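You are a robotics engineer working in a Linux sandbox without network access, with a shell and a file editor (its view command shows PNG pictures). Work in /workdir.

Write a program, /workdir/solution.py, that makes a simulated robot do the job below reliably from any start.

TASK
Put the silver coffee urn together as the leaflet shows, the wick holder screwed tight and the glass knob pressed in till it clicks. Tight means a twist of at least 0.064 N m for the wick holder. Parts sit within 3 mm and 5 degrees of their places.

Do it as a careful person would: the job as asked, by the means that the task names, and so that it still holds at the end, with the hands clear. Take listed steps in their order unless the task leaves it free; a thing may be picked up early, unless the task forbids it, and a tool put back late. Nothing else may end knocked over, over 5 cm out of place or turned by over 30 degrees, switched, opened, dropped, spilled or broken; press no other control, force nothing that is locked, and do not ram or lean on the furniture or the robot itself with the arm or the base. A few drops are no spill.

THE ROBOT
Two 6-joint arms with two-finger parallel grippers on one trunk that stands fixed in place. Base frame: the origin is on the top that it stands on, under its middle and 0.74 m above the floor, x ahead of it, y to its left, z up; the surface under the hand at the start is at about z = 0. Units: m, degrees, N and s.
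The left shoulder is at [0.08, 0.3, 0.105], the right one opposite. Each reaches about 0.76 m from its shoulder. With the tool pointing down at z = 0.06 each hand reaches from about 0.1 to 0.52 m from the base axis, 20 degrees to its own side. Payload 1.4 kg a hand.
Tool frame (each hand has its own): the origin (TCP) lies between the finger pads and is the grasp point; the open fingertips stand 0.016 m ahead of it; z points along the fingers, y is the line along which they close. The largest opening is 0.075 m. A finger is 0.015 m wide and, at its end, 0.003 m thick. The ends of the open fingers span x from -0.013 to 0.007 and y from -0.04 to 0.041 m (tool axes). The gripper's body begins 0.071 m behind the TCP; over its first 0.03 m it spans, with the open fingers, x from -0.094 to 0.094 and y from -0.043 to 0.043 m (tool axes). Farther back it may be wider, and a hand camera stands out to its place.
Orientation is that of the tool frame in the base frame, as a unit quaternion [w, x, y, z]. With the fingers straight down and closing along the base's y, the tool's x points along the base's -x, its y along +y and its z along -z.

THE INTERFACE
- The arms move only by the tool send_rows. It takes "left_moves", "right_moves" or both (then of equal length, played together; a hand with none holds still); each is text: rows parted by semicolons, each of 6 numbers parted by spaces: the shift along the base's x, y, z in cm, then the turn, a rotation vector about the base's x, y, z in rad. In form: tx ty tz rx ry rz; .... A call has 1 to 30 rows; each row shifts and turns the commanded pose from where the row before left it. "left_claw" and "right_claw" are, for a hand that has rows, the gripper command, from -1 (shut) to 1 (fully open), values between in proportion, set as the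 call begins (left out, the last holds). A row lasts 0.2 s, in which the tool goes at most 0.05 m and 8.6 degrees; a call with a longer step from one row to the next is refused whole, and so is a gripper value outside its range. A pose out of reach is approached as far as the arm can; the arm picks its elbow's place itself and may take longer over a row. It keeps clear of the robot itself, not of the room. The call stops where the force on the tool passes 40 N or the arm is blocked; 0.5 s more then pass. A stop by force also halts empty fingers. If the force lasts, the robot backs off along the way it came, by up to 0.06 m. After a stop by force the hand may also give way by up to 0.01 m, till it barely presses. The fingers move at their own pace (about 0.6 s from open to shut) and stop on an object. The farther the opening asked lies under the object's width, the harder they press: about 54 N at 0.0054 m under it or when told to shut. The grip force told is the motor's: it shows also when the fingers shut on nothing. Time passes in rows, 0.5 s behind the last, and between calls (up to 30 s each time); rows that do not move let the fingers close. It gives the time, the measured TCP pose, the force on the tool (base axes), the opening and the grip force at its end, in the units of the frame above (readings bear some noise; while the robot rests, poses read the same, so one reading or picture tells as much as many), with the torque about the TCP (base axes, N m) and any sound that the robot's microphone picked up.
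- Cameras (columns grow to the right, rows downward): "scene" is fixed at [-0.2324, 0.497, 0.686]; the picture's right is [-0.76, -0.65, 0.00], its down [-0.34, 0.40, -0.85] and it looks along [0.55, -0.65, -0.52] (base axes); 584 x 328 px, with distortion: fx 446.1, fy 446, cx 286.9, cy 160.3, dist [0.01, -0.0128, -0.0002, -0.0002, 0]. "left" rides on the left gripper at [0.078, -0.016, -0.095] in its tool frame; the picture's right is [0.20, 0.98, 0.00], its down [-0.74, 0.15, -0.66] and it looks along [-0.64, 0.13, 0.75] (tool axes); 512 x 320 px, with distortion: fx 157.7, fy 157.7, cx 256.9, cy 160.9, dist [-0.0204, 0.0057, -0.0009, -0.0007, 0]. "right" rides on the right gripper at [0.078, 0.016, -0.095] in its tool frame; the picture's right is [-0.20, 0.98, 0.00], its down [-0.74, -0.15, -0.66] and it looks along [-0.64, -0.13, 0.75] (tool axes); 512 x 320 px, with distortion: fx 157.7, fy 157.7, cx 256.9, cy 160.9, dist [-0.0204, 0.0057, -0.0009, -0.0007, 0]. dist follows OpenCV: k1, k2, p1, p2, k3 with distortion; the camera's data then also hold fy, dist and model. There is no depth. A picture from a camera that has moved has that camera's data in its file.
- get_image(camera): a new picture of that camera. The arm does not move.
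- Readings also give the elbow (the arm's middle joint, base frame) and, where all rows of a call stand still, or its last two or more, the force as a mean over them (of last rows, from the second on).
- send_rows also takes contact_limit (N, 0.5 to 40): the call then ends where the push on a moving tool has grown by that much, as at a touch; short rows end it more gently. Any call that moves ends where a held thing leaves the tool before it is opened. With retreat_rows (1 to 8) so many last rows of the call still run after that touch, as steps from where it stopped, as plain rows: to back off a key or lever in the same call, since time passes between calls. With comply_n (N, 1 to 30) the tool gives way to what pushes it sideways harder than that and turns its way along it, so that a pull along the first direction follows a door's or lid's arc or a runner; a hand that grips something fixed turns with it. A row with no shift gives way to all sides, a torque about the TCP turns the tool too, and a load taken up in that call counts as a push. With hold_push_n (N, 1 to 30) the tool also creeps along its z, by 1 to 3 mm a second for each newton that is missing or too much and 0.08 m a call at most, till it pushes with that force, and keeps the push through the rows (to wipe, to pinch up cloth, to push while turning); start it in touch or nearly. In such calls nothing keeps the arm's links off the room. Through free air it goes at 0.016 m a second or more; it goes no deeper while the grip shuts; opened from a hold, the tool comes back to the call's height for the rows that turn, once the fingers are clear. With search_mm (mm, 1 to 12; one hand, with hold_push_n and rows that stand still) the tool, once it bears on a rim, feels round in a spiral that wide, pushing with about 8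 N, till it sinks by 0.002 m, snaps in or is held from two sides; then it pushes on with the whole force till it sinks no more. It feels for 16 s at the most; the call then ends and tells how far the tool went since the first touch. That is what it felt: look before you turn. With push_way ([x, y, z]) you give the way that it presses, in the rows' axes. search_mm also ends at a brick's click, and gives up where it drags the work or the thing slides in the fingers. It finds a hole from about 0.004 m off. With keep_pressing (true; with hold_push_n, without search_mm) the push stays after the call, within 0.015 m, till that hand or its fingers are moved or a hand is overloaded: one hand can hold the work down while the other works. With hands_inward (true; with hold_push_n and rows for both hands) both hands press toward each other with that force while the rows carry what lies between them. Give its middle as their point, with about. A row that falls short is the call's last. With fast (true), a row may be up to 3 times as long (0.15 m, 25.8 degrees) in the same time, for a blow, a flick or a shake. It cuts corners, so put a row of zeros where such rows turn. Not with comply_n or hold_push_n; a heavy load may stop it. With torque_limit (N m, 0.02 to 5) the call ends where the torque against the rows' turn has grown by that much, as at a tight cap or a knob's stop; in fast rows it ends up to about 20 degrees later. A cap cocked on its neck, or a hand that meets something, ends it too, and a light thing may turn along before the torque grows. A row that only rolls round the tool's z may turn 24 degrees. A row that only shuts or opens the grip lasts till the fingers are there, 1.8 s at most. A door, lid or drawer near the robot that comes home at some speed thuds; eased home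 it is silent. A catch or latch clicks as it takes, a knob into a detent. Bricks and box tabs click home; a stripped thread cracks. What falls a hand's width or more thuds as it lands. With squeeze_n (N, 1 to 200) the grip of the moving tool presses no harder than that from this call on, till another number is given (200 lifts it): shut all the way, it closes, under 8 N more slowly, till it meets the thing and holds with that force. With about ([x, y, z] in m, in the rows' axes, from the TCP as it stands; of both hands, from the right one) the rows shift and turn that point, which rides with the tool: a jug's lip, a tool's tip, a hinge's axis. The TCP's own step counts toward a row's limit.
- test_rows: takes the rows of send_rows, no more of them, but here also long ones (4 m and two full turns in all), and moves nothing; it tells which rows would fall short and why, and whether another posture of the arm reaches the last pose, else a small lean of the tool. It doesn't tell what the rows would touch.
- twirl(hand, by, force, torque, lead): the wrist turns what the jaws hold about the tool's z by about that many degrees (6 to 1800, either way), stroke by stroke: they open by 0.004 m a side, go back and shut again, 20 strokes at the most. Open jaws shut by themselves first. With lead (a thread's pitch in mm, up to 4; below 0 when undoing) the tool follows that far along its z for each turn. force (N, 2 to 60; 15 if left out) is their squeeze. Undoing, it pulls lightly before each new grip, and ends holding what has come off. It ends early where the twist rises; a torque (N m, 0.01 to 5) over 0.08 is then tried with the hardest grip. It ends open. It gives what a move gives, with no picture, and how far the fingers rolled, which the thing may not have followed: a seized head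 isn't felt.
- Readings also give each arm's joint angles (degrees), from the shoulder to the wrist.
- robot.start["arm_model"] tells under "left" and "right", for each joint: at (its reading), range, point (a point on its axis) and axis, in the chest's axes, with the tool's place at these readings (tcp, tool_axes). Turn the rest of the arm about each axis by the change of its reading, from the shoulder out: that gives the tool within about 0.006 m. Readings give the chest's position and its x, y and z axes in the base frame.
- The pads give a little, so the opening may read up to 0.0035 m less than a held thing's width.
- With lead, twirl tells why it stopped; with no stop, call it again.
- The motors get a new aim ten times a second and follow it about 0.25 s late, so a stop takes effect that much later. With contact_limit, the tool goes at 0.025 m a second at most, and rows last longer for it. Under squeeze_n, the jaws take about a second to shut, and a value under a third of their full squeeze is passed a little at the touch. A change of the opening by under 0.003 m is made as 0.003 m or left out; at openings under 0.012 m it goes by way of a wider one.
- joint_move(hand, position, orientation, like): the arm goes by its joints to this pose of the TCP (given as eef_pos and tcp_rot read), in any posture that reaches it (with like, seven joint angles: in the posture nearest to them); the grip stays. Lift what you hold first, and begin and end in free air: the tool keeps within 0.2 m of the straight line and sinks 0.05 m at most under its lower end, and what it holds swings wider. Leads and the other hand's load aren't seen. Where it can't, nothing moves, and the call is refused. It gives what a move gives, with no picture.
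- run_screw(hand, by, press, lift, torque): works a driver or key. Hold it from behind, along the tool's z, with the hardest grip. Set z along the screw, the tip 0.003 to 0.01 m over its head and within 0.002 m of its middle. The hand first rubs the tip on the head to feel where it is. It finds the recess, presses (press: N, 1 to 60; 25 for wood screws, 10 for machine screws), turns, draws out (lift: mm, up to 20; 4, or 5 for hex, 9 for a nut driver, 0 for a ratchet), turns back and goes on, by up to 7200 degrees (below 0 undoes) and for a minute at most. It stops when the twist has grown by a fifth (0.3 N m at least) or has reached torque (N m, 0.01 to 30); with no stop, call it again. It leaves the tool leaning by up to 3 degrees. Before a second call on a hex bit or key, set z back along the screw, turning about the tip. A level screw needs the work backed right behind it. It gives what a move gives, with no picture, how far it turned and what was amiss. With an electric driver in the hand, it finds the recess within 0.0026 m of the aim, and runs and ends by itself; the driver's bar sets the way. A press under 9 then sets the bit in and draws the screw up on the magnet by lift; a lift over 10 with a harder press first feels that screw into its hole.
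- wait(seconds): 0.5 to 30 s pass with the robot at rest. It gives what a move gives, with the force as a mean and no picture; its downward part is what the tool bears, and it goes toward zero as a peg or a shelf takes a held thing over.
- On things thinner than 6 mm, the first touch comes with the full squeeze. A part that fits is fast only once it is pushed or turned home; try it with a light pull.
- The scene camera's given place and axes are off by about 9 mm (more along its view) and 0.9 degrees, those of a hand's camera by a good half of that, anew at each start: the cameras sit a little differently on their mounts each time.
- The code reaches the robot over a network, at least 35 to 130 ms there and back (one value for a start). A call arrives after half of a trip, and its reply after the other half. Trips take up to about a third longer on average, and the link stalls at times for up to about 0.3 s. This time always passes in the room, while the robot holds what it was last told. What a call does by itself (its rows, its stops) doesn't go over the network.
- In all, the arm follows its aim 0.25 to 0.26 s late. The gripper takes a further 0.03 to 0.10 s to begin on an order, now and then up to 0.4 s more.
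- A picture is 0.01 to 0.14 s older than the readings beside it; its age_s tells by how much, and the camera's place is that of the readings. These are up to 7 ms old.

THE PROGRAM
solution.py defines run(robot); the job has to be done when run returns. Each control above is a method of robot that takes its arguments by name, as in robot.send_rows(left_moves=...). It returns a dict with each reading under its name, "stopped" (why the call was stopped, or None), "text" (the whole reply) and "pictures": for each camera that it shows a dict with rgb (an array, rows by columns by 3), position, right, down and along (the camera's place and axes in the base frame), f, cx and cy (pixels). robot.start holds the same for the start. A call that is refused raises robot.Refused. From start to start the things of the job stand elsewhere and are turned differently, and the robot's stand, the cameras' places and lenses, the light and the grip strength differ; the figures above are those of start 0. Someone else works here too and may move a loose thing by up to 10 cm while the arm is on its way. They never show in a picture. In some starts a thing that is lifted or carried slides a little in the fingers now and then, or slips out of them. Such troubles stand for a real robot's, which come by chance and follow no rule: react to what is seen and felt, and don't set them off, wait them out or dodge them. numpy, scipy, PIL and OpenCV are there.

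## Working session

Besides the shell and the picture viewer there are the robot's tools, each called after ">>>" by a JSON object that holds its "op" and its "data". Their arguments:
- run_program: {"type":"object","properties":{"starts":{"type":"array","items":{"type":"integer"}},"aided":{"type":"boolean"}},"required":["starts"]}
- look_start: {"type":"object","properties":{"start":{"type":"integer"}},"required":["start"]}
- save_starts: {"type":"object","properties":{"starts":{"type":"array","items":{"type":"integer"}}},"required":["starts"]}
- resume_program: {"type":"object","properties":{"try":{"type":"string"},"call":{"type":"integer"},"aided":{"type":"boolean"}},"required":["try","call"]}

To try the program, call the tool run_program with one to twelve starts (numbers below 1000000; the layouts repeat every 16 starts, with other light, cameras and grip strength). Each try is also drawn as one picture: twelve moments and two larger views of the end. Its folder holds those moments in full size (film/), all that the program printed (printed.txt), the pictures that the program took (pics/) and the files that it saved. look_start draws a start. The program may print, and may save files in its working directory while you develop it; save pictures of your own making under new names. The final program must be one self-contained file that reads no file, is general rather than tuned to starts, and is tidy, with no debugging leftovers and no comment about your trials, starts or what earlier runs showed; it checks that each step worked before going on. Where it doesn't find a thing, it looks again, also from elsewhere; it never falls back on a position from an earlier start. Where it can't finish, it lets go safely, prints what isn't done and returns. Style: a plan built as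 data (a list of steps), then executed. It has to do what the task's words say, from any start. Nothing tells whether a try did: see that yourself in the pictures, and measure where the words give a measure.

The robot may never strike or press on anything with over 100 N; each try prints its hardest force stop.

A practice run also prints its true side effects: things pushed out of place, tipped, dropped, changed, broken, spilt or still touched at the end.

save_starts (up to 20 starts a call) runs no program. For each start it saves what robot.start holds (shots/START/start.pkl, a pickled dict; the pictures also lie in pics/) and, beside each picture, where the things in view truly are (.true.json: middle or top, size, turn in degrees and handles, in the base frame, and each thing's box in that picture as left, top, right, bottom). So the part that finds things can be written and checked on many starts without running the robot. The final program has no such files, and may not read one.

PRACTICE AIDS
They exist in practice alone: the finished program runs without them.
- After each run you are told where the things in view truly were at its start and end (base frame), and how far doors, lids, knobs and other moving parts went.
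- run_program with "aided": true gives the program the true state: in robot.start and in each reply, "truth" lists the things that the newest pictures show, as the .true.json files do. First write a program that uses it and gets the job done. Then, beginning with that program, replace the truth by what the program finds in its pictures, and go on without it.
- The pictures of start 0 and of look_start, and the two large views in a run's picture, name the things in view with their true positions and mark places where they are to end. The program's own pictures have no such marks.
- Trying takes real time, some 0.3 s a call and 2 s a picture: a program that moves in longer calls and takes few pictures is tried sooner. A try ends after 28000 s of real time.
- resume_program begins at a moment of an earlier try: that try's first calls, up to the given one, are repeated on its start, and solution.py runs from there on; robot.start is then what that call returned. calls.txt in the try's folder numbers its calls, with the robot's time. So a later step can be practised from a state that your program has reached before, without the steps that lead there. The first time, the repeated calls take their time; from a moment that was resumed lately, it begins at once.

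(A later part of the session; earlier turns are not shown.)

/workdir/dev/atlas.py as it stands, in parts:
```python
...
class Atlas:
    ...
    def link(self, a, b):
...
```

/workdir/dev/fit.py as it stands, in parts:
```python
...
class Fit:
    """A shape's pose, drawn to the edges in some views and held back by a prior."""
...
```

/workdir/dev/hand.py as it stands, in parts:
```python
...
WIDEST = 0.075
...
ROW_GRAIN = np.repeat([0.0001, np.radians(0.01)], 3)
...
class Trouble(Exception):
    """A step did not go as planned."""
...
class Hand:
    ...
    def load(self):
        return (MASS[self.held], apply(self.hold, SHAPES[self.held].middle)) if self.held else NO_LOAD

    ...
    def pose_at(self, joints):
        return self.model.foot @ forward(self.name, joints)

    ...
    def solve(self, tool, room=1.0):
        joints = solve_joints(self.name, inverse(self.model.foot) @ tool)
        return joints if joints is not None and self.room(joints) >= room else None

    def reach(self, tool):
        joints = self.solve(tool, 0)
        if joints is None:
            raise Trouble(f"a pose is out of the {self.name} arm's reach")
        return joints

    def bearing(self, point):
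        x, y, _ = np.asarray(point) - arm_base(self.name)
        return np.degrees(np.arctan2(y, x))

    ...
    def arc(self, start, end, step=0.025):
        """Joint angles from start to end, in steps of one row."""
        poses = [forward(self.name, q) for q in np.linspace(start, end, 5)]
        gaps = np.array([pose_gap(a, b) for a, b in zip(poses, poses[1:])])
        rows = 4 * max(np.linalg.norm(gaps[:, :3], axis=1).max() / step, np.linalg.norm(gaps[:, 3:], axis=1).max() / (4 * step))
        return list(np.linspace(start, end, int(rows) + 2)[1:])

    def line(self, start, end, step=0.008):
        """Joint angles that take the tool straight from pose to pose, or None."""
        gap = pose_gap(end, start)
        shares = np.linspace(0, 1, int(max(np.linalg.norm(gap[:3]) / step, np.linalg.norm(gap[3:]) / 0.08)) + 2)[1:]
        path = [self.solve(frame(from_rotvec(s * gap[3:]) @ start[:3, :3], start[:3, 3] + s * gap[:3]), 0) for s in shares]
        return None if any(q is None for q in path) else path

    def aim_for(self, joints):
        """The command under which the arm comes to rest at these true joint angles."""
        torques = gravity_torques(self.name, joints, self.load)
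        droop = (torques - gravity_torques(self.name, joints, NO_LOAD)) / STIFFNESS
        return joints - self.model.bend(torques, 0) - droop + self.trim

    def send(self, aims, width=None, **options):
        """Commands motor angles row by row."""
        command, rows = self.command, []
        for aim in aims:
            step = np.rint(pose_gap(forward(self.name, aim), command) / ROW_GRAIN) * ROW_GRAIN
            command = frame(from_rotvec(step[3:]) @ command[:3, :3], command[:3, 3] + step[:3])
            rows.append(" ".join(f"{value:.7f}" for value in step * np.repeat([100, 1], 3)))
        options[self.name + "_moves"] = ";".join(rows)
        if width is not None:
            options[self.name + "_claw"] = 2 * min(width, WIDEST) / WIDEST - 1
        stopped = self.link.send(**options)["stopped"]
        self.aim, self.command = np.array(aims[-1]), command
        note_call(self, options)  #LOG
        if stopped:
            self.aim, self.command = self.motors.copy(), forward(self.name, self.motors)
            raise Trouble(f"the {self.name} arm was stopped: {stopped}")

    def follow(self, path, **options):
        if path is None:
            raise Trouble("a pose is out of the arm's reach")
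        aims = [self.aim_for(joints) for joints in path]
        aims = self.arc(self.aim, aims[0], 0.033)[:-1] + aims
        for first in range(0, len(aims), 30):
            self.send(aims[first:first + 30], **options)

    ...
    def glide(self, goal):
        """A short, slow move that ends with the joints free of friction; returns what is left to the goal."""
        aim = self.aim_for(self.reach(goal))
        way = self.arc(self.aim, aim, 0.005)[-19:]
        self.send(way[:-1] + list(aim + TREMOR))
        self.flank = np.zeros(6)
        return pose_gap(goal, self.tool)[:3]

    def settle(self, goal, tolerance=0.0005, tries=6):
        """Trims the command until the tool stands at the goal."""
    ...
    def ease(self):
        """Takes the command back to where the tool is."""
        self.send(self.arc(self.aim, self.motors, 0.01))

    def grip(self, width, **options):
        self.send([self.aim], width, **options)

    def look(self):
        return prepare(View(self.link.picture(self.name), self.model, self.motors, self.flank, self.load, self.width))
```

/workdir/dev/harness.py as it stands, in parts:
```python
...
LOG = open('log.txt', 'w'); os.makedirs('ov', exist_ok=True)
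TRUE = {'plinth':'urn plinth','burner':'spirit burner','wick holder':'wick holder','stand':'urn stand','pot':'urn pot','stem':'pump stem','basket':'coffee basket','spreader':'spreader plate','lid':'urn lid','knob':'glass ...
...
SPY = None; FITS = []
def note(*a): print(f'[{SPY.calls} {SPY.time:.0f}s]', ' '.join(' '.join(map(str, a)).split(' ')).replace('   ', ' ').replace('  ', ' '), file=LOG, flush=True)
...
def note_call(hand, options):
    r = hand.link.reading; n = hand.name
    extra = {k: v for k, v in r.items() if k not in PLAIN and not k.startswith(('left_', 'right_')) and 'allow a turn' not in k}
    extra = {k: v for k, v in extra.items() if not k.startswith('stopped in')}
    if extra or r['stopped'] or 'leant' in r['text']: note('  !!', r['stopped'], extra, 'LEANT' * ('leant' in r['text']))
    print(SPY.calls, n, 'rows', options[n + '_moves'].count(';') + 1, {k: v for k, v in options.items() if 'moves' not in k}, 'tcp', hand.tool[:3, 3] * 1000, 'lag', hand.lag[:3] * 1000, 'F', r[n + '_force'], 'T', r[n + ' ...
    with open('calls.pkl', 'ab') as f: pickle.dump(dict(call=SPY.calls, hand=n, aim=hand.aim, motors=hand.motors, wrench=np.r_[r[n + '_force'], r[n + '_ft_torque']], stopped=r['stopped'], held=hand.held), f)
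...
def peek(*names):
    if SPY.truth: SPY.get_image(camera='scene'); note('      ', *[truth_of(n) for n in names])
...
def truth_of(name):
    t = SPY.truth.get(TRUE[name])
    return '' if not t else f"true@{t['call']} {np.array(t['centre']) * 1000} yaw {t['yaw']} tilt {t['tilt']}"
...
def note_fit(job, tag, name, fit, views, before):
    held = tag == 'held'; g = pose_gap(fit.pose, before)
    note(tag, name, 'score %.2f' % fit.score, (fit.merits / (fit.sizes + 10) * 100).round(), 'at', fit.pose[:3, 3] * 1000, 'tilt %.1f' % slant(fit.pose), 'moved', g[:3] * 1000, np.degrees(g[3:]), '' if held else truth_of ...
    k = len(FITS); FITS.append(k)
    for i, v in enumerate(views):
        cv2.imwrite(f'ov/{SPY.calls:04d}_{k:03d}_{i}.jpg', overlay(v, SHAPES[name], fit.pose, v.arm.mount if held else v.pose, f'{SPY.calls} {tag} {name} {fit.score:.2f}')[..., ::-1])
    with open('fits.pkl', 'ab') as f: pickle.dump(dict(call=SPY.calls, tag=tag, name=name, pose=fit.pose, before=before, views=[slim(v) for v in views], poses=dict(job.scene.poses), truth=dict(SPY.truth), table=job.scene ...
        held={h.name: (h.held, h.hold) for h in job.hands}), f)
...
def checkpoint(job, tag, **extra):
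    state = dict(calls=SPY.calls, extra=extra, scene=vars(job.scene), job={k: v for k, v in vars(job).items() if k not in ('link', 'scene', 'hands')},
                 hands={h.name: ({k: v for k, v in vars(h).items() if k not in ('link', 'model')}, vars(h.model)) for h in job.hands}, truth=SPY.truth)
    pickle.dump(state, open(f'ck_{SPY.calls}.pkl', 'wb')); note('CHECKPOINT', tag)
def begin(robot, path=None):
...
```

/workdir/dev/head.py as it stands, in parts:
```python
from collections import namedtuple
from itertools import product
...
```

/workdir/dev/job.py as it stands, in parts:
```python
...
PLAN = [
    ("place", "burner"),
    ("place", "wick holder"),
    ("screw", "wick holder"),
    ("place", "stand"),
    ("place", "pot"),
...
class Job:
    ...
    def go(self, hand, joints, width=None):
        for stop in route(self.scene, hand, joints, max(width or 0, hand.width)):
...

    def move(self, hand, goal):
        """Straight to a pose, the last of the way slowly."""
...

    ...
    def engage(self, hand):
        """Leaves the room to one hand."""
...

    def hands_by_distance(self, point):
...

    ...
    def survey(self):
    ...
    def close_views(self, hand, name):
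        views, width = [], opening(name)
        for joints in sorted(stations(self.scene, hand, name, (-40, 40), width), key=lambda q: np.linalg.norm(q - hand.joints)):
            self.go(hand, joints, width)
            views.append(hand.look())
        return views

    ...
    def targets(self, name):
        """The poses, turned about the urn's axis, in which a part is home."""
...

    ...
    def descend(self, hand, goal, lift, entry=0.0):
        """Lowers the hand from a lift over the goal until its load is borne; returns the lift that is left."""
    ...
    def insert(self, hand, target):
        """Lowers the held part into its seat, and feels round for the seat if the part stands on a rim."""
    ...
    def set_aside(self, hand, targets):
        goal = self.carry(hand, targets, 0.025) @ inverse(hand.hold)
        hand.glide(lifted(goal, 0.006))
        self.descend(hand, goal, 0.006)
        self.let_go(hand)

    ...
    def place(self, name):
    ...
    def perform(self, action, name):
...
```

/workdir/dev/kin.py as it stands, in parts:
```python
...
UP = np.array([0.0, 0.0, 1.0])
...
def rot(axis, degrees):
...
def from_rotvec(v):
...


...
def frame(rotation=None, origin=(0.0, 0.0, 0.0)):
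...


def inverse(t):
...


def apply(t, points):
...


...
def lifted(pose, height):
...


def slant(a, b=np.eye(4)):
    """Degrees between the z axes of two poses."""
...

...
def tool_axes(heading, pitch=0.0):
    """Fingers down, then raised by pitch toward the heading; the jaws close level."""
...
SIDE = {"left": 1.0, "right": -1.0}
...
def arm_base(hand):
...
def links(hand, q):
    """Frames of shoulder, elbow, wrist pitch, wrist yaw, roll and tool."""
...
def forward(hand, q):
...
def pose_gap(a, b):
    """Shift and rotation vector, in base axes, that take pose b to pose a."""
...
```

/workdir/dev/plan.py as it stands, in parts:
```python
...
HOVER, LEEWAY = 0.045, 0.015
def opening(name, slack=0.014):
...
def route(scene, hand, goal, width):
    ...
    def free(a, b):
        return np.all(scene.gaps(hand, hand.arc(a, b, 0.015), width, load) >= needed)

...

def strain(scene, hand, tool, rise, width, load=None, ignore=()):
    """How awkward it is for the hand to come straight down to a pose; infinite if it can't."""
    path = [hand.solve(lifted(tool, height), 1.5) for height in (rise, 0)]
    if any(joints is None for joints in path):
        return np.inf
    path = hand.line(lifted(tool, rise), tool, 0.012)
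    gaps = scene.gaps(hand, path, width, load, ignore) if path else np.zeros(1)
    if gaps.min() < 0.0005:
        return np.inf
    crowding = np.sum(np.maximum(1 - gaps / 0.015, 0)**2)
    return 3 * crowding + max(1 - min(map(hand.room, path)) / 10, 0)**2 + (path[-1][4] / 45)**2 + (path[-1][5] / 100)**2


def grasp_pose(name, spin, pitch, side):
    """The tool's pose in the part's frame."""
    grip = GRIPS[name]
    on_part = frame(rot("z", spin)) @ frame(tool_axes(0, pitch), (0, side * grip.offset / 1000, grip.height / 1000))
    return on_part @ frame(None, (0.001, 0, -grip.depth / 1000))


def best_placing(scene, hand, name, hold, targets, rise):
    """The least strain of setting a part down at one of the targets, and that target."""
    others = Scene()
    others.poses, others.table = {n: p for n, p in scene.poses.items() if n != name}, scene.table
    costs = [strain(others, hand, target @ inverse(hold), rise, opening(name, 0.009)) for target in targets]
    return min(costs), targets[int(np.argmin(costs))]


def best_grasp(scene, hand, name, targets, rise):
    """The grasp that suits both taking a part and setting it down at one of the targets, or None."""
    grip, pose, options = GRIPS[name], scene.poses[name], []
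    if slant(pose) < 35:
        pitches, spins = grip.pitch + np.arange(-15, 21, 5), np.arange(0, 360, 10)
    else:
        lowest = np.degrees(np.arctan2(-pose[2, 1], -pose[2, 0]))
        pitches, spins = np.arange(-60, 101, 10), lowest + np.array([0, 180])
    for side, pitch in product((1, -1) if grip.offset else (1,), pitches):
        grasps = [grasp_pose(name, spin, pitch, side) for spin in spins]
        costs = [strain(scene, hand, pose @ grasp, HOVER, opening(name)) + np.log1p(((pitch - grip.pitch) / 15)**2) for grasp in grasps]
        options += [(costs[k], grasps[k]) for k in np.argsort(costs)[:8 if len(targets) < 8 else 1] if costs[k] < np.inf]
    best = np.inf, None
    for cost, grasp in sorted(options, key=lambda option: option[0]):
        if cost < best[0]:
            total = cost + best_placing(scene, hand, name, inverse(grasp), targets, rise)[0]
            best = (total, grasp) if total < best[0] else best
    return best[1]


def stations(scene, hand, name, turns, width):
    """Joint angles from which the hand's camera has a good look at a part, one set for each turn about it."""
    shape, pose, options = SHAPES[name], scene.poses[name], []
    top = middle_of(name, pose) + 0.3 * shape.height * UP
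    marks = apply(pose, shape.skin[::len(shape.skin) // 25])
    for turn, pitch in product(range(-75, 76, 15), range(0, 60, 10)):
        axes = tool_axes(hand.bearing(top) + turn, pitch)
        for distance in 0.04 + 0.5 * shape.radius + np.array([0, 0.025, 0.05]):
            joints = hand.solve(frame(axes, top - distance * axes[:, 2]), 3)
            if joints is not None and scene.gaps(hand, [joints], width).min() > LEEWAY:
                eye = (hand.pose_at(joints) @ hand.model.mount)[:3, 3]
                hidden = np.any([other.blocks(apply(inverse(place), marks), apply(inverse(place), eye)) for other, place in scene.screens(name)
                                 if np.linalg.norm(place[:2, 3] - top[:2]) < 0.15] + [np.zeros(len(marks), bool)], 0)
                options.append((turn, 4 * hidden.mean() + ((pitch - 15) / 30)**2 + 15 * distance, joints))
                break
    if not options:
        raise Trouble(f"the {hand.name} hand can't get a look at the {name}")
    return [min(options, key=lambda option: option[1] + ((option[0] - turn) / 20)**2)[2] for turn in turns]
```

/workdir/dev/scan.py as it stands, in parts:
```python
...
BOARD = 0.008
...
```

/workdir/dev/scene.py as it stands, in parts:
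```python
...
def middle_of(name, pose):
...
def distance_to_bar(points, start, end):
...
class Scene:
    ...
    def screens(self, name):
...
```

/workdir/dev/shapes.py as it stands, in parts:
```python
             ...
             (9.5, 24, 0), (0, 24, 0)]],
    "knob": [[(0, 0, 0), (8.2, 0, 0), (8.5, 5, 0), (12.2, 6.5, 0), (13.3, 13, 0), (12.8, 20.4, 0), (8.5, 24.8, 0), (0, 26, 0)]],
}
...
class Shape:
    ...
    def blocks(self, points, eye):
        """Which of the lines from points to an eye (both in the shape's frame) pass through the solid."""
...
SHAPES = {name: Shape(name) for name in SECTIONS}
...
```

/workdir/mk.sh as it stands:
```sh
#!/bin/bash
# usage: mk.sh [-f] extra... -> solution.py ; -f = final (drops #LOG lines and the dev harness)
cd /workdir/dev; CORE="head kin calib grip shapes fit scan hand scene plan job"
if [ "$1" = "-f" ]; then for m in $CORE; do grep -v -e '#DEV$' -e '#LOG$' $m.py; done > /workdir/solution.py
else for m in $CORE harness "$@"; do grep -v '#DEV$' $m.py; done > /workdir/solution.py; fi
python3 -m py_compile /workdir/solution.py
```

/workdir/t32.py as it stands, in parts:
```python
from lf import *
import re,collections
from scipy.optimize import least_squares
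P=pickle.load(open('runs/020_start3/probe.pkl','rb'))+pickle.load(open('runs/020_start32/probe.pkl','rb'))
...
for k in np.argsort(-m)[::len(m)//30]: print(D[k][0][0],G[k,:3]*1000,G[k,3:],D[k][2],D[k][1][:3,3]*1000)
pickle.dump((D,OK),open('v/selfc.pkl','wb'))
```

```bash
cd /workdir && cat > t33.py <<'EOF'
from lf import *
from scipy.optimize import least_squares
D,OK=pickle.load(open('v/selfc.pkl','rb'))
def pts(n,p,q):
    L=links(n,q); s=-SIDE[n]
    cam=apply(p,[[0.078,0.016*s,-0.095]]); palm=apply(p,[[x,y,z] for x in(-0.094,0.012) for y in(-.045,.045) for z in (-0.071,-0.101)])
    return dict(cam=cam,palm=palm,tip=apply(p,[[0,.04,.016],[0,-.04,.016]]),yaw=L[3][None,:3,3],pit=L[2][None,:3,3],elbow=L[1][None,:3,3]),L
def feats(n,p,q):
    P,L=pts(n,p,q); base=arm_base(n); F={}
    for k,c in P.items():
        F[k+'-col']=distance_to_bar(c,base,base*(1,1,0)).min()
        if k!='elbow': F[k+'-up']=distance_to_bar(c,L[0][:3,3],L[1][:3,3]).min()
        F[k+'-pole']=np.hypot(c[:,0],c[:,1]).min()
    return F
FB=[feats(*d) for d in D]; FO=[feats(*d) for d in OK]; K=list(FB[0])
B=np.array([[f[k] for k in K] for f in FB])*1000; O=np.array([[f[k] for k in K] for f in FO])*1000
pole=np.array([min(f['cam-pole'],f['palm-pole'],f['tip-pole'])<0.07 for f in FB]); print('near pole',pole.sum())
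for i,k in enumerate(K): print(k,np.percentile(B[:,i],[0,2,10,25,50]),np.percentile(O[:,i],[0,2,10]))
for i in np.argsort(-np.min(B[:,[K.index('cam-col'),K.index('cam-up'),K.index('palm-col'),K.index('cam-pole'),K.index('palm-pole')]]-(90,75,65,50,50),1))[:40:3]: print(D[i][2],{k:int(B[i,j]) for j,k in enumerate(K) if B[i,j]<130})
EOF
python3 t33.py
```

```text
near pole 51
cam-col [61.6 69.3 76.2 84.2 93.1] [67.4 78.7 96.8]
cam-up [44.5 47.4 51.8 60.8 71.5] [47.7 56.6 65.8]
cam-pole [ 16.1  55.4 187.6 240.6 281.1] [158.1 172.6 225.6]
palm-col [ 46.3  57.5  77.3 100.8 123.4] [ 46.9  66.  103.5]
palm-up [ 32.5  44.2  60.7  81.7 105.2] [39.  51.3 86.7]
palm-pole [  5.   24.6  91.3 163.1 249.4] [ 66.5 108.3 151.3]
tip-col [ 48.3  66.1  76.9 102.9 157.4] [71.4 75.9 95.1]
tip-up [ 52.9  56.7  73.9 107.9 158.9] [56.  60.  80.1]
tip-pole [ 24.   58.4 128.7 199.3 268.8] [110.5 134.8 173.6]
yaw-col [ 92.1 106.3 141.5 171.7 202.2] [ 91.  111.3 154.3]
yaw-up [ 77.   88.7 127.  156.5 180.6] [ 76.9  97.6 133.9]
yaw-pole [ 21.4  67.  150.3 225.2 301.2] [103.6 166.4 220.2]
pit-col [ 95.1 116.8 155.3 196.1 246.2] [ 90.6  97.4 112.4]
pit-up [ 88.9 105.6 137.8 171.9 203.9] [85.7 86.8 91.3]
pit-pole [ 27.   73.7 149.5 240.2 301.7] [ 67.3 164.3 236.2]
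elbow-col [244.2 244.9 247.4 250.1 255.2] [244.1 245.2 246.8]
elbow-pole [ 94.  162.5 237.3 287.2 320.6] [ 84.6 131.2 265.4]
[ 67.9 -52.2 166.3  -0.4  18.6   5.5] {'palm-pole': 100, 'tip-pole': 76, 'pit-up': 116}
[-61.7 -14.8 141.4  55.8  -1.8  58. ] {'palm-col': 113, 'palm-up': 94, 'tip-col': 119}
[ 61.4 -11.2 136.2  63.    6.  -39. ] {'palm-col': 110, 'palm-up': 90, 'tip-col': 110, 'tip-up': 119}
[ 54.6 -39.5 162.4  10.3 -21.1 -17.7] {'palm-up': 126}
[-85.1 -39.  165.4   3.4  15.   17.8] {'palm-pole': 90, 'tip-pole': 86, 'pit-up': 119}
[ 42.  -49.2 163.5  23.1 -29.8 -35.1] {'cam-col': 126, 'cam-up': 126, 'palm-col': 108, 'palm-up': 91, 'yaw-up': 121, 'pit-up': 126}
[ 35.1 -21.  131.1  81.    7.4 -39.1] {'cam-up': 127, 'palm-col': 100, 'palm-up': 74, 'tip-col': 71, 'tip-up': 56}
[ 57.6 -27.1 158.6   7.7   3.5   8.3] {'cam-col': 124, 'cam-up': 127}
[ 60.7 -56.  170.    9.2 -41.7 -30.5] {'cam-col': 120, 'cam-up': 128, 'palm-col': 118, 'palm-up': 103, 'yaw-col': 127, 'yaw-up': 110, 'pit-col': 113, 'pit-up': 101}
[-14.8 -28.9 132.7  78.2  -1.   33.4] {'cam-up': 105, 'palm-col': 92, 'palm-up': 72, 'tip-col': 77, 'tip-up': 61}
[  3.7 -11.5 131.9  79.2   4.7 -28.3] {'cam-up': 101, 'palm-col': 99, 'palm-up': 74, 'tip-col': 68, 'tip-up': 60}
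[ 35.1 -30.2 157.2  20.2 -17.  -17.8] {'cam-col': 114, 'cam-up': 114, 'palm-up': 121}
[-37.5 -31.4 158.9  15.5   8.6  10.8] {'cam-col': 114, 'cam-up': 115}
[-39.6 -55.1 161.3  17.1   0.    3.7] {'cam-col': 112, 'cam-up': 101, 'palm-up': 127}
```

```bash
cd /workdir && python3 - <<'EOF'
import re
def sub(path,a,b,n=1):
    s=open(path).read(); assert s.count(a)>=1,(path,a); open(path,'w').write(s.replace(a,b) if n==0 else s.replace(a,b,n))
open('ed.py','w').write('''def sub(path,a,b):
    path='/workdir/dev/'+path+'.py'; s=open(path).read(); assert s.count(a)==1,(path,s.count(a),a); open(path,'w').write(s.replace(a,b))
def between(path,a,b,new):
    path='/workdir/dev/'+path+'.py'; s=open(path).read(); assert s.count(a)==1,(path,s.count(a),a); i=s.index(a); j=s.index(b,i+1) if b else len(s); open(path,'w').write(s[:i]+new+s[j:])
''')
from ed import *
sub('head','from collections','import re\nfrom collections')
sub('shapes','[[(0, 0, 0), (8.2, 0, 0), (8.5, 5, 0), (12.2, 6.5, 0), (13.3, 13, 0), (12.8, 20.4, 0), (8.5, 24.8, 0), (0, 26, 0)]]','[[(0, 0, 0), (8.2, 0, 0), (8.2, 7, 0), (13.3, 7, 0), (13.3, 20, 0), (8.2, 27, 0), (0, 27, 0)]]')
between('hand','    def send(self, aims','    def follow','''    def rows(self, aims):
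        """The rows that lead through these motor angles, and the commanded pose that they end in."""
        command, rows = self.command, []
        for aim in aims:
            step = np.rint(pose_gap(forward(self.name, aim), command) / ROW_GRAIN) * ROW_GRAIN
            command = frame(from_rotvec(step[3:]) @ command[:3, :3], command[:3, 3] + step[:3])
            rows.append(" ".join(f"{value:.7f}" for value in step * np.repeat([100, 1], 3)))
        return {self.name + "_moves": ";".join(rows)}, command

    def allows(self, start, end):
        """Whether the robot would let the arm go from start to end, so near to its own body."""
        aims = np.vstack([np.linspace(self.aim, self.aim_for(start), 11)[1:], np.linspace(self.aim_for(start), self.aim_for(end), 11)[1:]])
        verdict = self.link.robot.test_rows(**self.rows(aims)[0])["text"]
        return all(int(row) <= 10 for row in re.findall(r"\\d+", verdict.split("(")[0]))

    def send(self, aims, width=None, **options):
        """Commands motor angles row by row."""
        rows, command = self.rows(aims)
        if width is not None:
            options[self.name + "_claw"] = 2 * min(width, WIDEST) / WIDEST - 1
        reply = self.link.send(**rows, **options)
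        self.aim, self.command = np.array(aims[-1]), command
        note_call(self, rows | options)  #LOG
        if reply["stopped"] or "out of reach" in reply["text"]:
            self.aim, self.command = self.motors.copy(), forward(self.name, self.motors)
            raise Trouble(f"the {self.name} arm has stopped: {reply['stopped'] or 'out of reach'}")

''')
sub('plan','        return np.all(scene.gaps(hand, hand.arc(a, b, 0.015), width, load) >= needed)','        return np.all(scene.gaps(hand, hand.arc(a, b, 0.015), width, load) >= needed) and hand.allows(a, b)')
between('plan','def strain','def grasp_pose','''def strain(scene, hand, tool, rise, width, load=None, ignore=()):
    """How awkward it is for the hand to come straight down to a pose; infinite if it can't."""
    path = [hand.solve(lifted(tool, height), 2.5) for height in (rise, 0)]
    if any(joints is None for joints in path):
        return np.inf
    path = hand.line(lifted(tool, rise), tool, 0.012)
    gaps = scene.gaps(hand, path, width, load, ignore) if path else np.zeros(1)
    if gaps.min() < 0.0005:
        return np.inf
    crowding = np.sum(np.maximum(1 - gaps / 0.015, 0)**2)
    return 3 * crowding + 2 * max(1 - min(map(hand.room, path)) / 10, 0)**2 + (path[-1][4] / 45)**2 + (path[-1][5] / 100)**2


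def allowed(hand, tool, rise):
    """Whether the robot would let the hand come down to a pose, with a little to spare."""
    inward = -0.004 * rot("z", hand.bearing(tool[:3, 3]))[:, 0]
    ends = [hand.solve(frame(None, inward + height * UP) @ tool, 0) for height in (rise, -0.004)]
    return all(joints is not None for joints in ends) and hand.allows(*ends)


''')
between('plan','    costs = [strain(others','def best_grasp','''    costs = [strain(others, hand, target @ inverse(hold), rise, opening(name, 0.009)) for target in targets]
    for k in np.argsort(costs):
        if costs[k] < np.inf and allowed(hand, targets[k] @ inverse(hold), rise):
            return costs[k], targets[k]
    return np.inf, None


''')
sub('plan',"np.argsort(costs)[:8 if len(targets) < 8 else 1]","np.argsort(costs)[:8]")
sub('plan',"        if cost < best[0]:\n","        if cost < best[0] - 0.3 and allowed(hand, pose @ grasp, HOVER):\n")
between('plan','def stations',None,'''def stations(scene, hand, name, wishes, width, nearest):
    """Joint angles from which the hand's camera has a good look at a part, one set for each wished turn and pitch."""
    shape, pose, options = SHAPES[name], scene.poses[name], []
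    top = middle_of(name, pose) + 0.3 * shape.height * UP
    marks = apply(pose, shape.skin[::len(shape.skin) // 25])
    for turn, pitch in product(range(-105, 106, 15), range(-40, 60, 10)):
        axes = tool_axes(hand.bearing(top) + turn, pitch)
        for distance in nearest + np.array([0, 0.012, 0.025, 0.05, 0.08]):
            joints = hand.solve(frame(axes, top - distance * axes[:, 2]), 3)
            if joints is not None and scene.gaps(hand, [joints], width).min() > LEEWAY:
                eye = (hand.pose_at(joints) @ hand.model.mount)[:3, 3]
                hidden = np.any([other.blocks(apply(inverse(place), marks), apply(inverse(place), eye)) for other, place in scene.screens(name)
                                 if np.linalg.norm(place[:2, 3] - top[:2]) < 0.15] + [np.zeros(len(marks), bool)], 0)
                options.append((turn, pitch, 4 * hidden.mean() + 15 * distance, joints))
                break
    chosen = []
    for turn, pitch in wishes:
        options.sort(key=lambda option: option[2] + ((option[0] - turn) / 20)**2 + ((option[1] - pitch) / 20)**2)
        while options and not allowed(hand, hand.pose_at(options[0][3]), 0.004):
            options.pop(0)
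        if not options:
            raise Trouble(f"the {hand.name} hand can't get a look at the {name}")
        chosen.append(options.pop(0)[3])
    return chosen
''')
sub('job',"stations(self.scene, hand, name, (-40, 40), width)","stations(self.scene, hand, name, ((-40, 15), (40, 15)), width, 0.04 + 0.5 * SHAPES[name].radius)")
sub('job',"        hand.glide(lifted(goal, 0.006))\n","        hand.settle(lifted(goal, 0.006), 0.001, 3)\n")
EOF
cat > dev/x6.py <<'EOF'
def knob_trials(job, count):
    scene = job.scene; name = 'knob'; rng = np.random.default_rng(int(abs(scene.poses['plinth'][0, 3]) * 1e6)); out = []
    peek(name); off = middle_of(name, scene.poses[name]) - SPY.truth[TRUE[name]]['centre']
    home = scene.poses['plinth'][1, 3] < -0.2
    for k in range(count):
        try:
            peek(name); c = np.array(SPY.truth[TRUE[name]]['centre']) + off
            scene.poses[name] = frame(None, c - 0.0135 * UP); hand = job.hands_by_distance(c)[0]; job.engage(hand); views = []
            for q in stations(scene, hand, name, ((-65, 40), (-20, 40), (25, 40), (70, 40), (0, 10), (0, -30)), WIDEST, 0.016):
                job.go(hand, q, WIDEST); views.append(hand.look())
            fit = Fit(SHAPES[name], scene.poses[name], views, np.r_[[0.01] * 3, [1e-4] * 3], scene.screens(name)); fit = Fit(SHAPES[name], fit.pose, views, np.r_[[0.01] * 3, [1e-4] * 3], scene.screens(name))
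            note_fit(job, 'trial', name, fit, views, scene.poses[name])
            if fit.score > 0.25: off = middle_of(name, fit.pose) - SPY.truth[TRUE[name]]['centre']
            c = np.array(SPY.truth[TRUE[name]]['centre']) + off; scene.poses[name] = frame(None, c - 0.0135 * UP)
            table = scene.table; scene.table = min(table, c[2] - 0.0135 - BOARD)
            way = rng.choice([-1, 1], p=[0.3, 0.7])
            def pick(point, wish, rise):
                opts = []
                for t in range(300):
                    pitch = rng.uniform(-40, 48); tool = frame(tool_axes(hand.bearing(point) + rng.normal(0, 35), pitch), point) @ frame(None, (0.001, 0, -0.011))
                    if strain(scene, hand, tool, rise, 0.046, ignore=[name]) < 5: opts.append((abs(pitch - wish), tool))
                return next(t for _, t in sorted(opts, key=lambda o: o[0]) if allowed(hand, t, rise))
            tool = pick(c, -35 if way > 0 else 45, 0.04)
            job.go(hand, hand.reach(lifted(tool, 0.04)), 0.046); hand.settle(tool, 0.001, 2); hand.grip(0.0, squeeze_n=30); w = hand.width
            job.move(hand, lifted(tool, 0.03))
            bare = rng.random() < 0.25 and not home
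            spot = (np.array([0.3, -0.32, 0.0135]) + rng.uniform(-1, 1, 3) * (0.04, 0.02, 0) if bare else np.array([0.3, -0.545 if home else -0.15, 0.0215]) + rng.uniform(-1, 1, 3) * (0.06, 0.06, 0)) + (off[0], off[1], table)
            scene.table = min(table, spot[2] - 0.0135 - BOARD); scene.poses.pop(name)
            goal = pick(spot, rng.uniform(20, 48) if way > 0 else rng.uniform(-40, 0), 0.03); scene.table = table
            job.go(hand, hand.reach(lifted(goal, 0.03))); views = [hand.look()]
            hand.settle(lifted(goal, 0.006), 0.001, 2); left = job.descend(hand, goal, 0.006); hand.ease(); hand.grip(0.046); job.move(hand, lifted(goal, 0.04)); hand.trim = np.zeros(6)
            note('TRIAL width %.1f' % (w * 1000), 'pitch %.0f -> %.0f' % (180 - slant(tool), 180 - slant(goal)), 'left %.1f' % (left * 1000), truth_of(name))
        except Exception: note(traceback.format_exc()[-600:])
def run(robot):
    job, _ = begin(robot)
    try:
        job.survey(); checkpoint(job, 'survey')
        for action, name in PLAN[:-2]:
            job.perform(action, name); checkpoint(job, action + ' ' + name)
        note('DONE')
    except Exception: note(traceback.format_exc()[-1200:])
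    try: knob_trials(job, 7)
    except Exception: note(traceback.format_exc()[-1200:])
EOF
./mk.sh x6
cat > sim.py <<'EOF'
"""offline stand-in: a Job from a checkpoint with an oracle that allows all"""
import sys,pickle,os; os.makedirs('/tmp/simcwd',exist_ok=True); sys.path.insert(0,'/workdir/dev'); here=os.getcwd(); os.chdir('/tmp/simcwd')
import harness; from harness import *
import scene as _sc, job as _jb, hand as _hd, plan as _pl
os.chdir(here)
def _note(*a): print('   ',*a)
for m in (_sc,_jb,_hd,_pl): m.note=_note
class Fake:
    Refused=RuntimeError; start={}
    def test_rows(s,**k): return {'text':'every row is in reach'}
def load(path):
    r=Fake(); r.start={'left_grip_width':.04,'right_grip_width':.04}
    return begin(r,path)[0]
EOF
python3 - <<'EOF'
from sim import *
import time
j=load('runs/019_start32/ck_312.pkl'); h=j.hands[1]
t=time.time(); g=best_grasp(j.scene,h,'basket',j.targets('basket'),0.064); print(time.time()-t,h.solve(j.scene.poses['basket']@g))
t=time.time(); print(np.array(stations(j.scene,h,'knob',((-65, 40), (-20, 40), (25, 40), (70, 40), (0, 10), (0, -30)),WIDEST,0.016)),time.time()-t)
EOF
```

```text
1.2939214706420898 [-34.  -25.7 144.6  38.9  -4.6  -8.5]
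[[-31.6  13.2 111.9  42.7 -38.4 -70.8]
 [-36.2   0.7 128.5  18.2 -24.7 -33.1]
 [-54.3   0.1 129.3  17.   23.1  30.7]
 [-60.   20.  102.5  56.2  39.9  87.9]
 [-45.5  22.5  96.9  50.6  -0.2  -1. ]
 [-45.7  43.7  66.9  79.4   0.1  -0.9]] 0.3043379783630371
```

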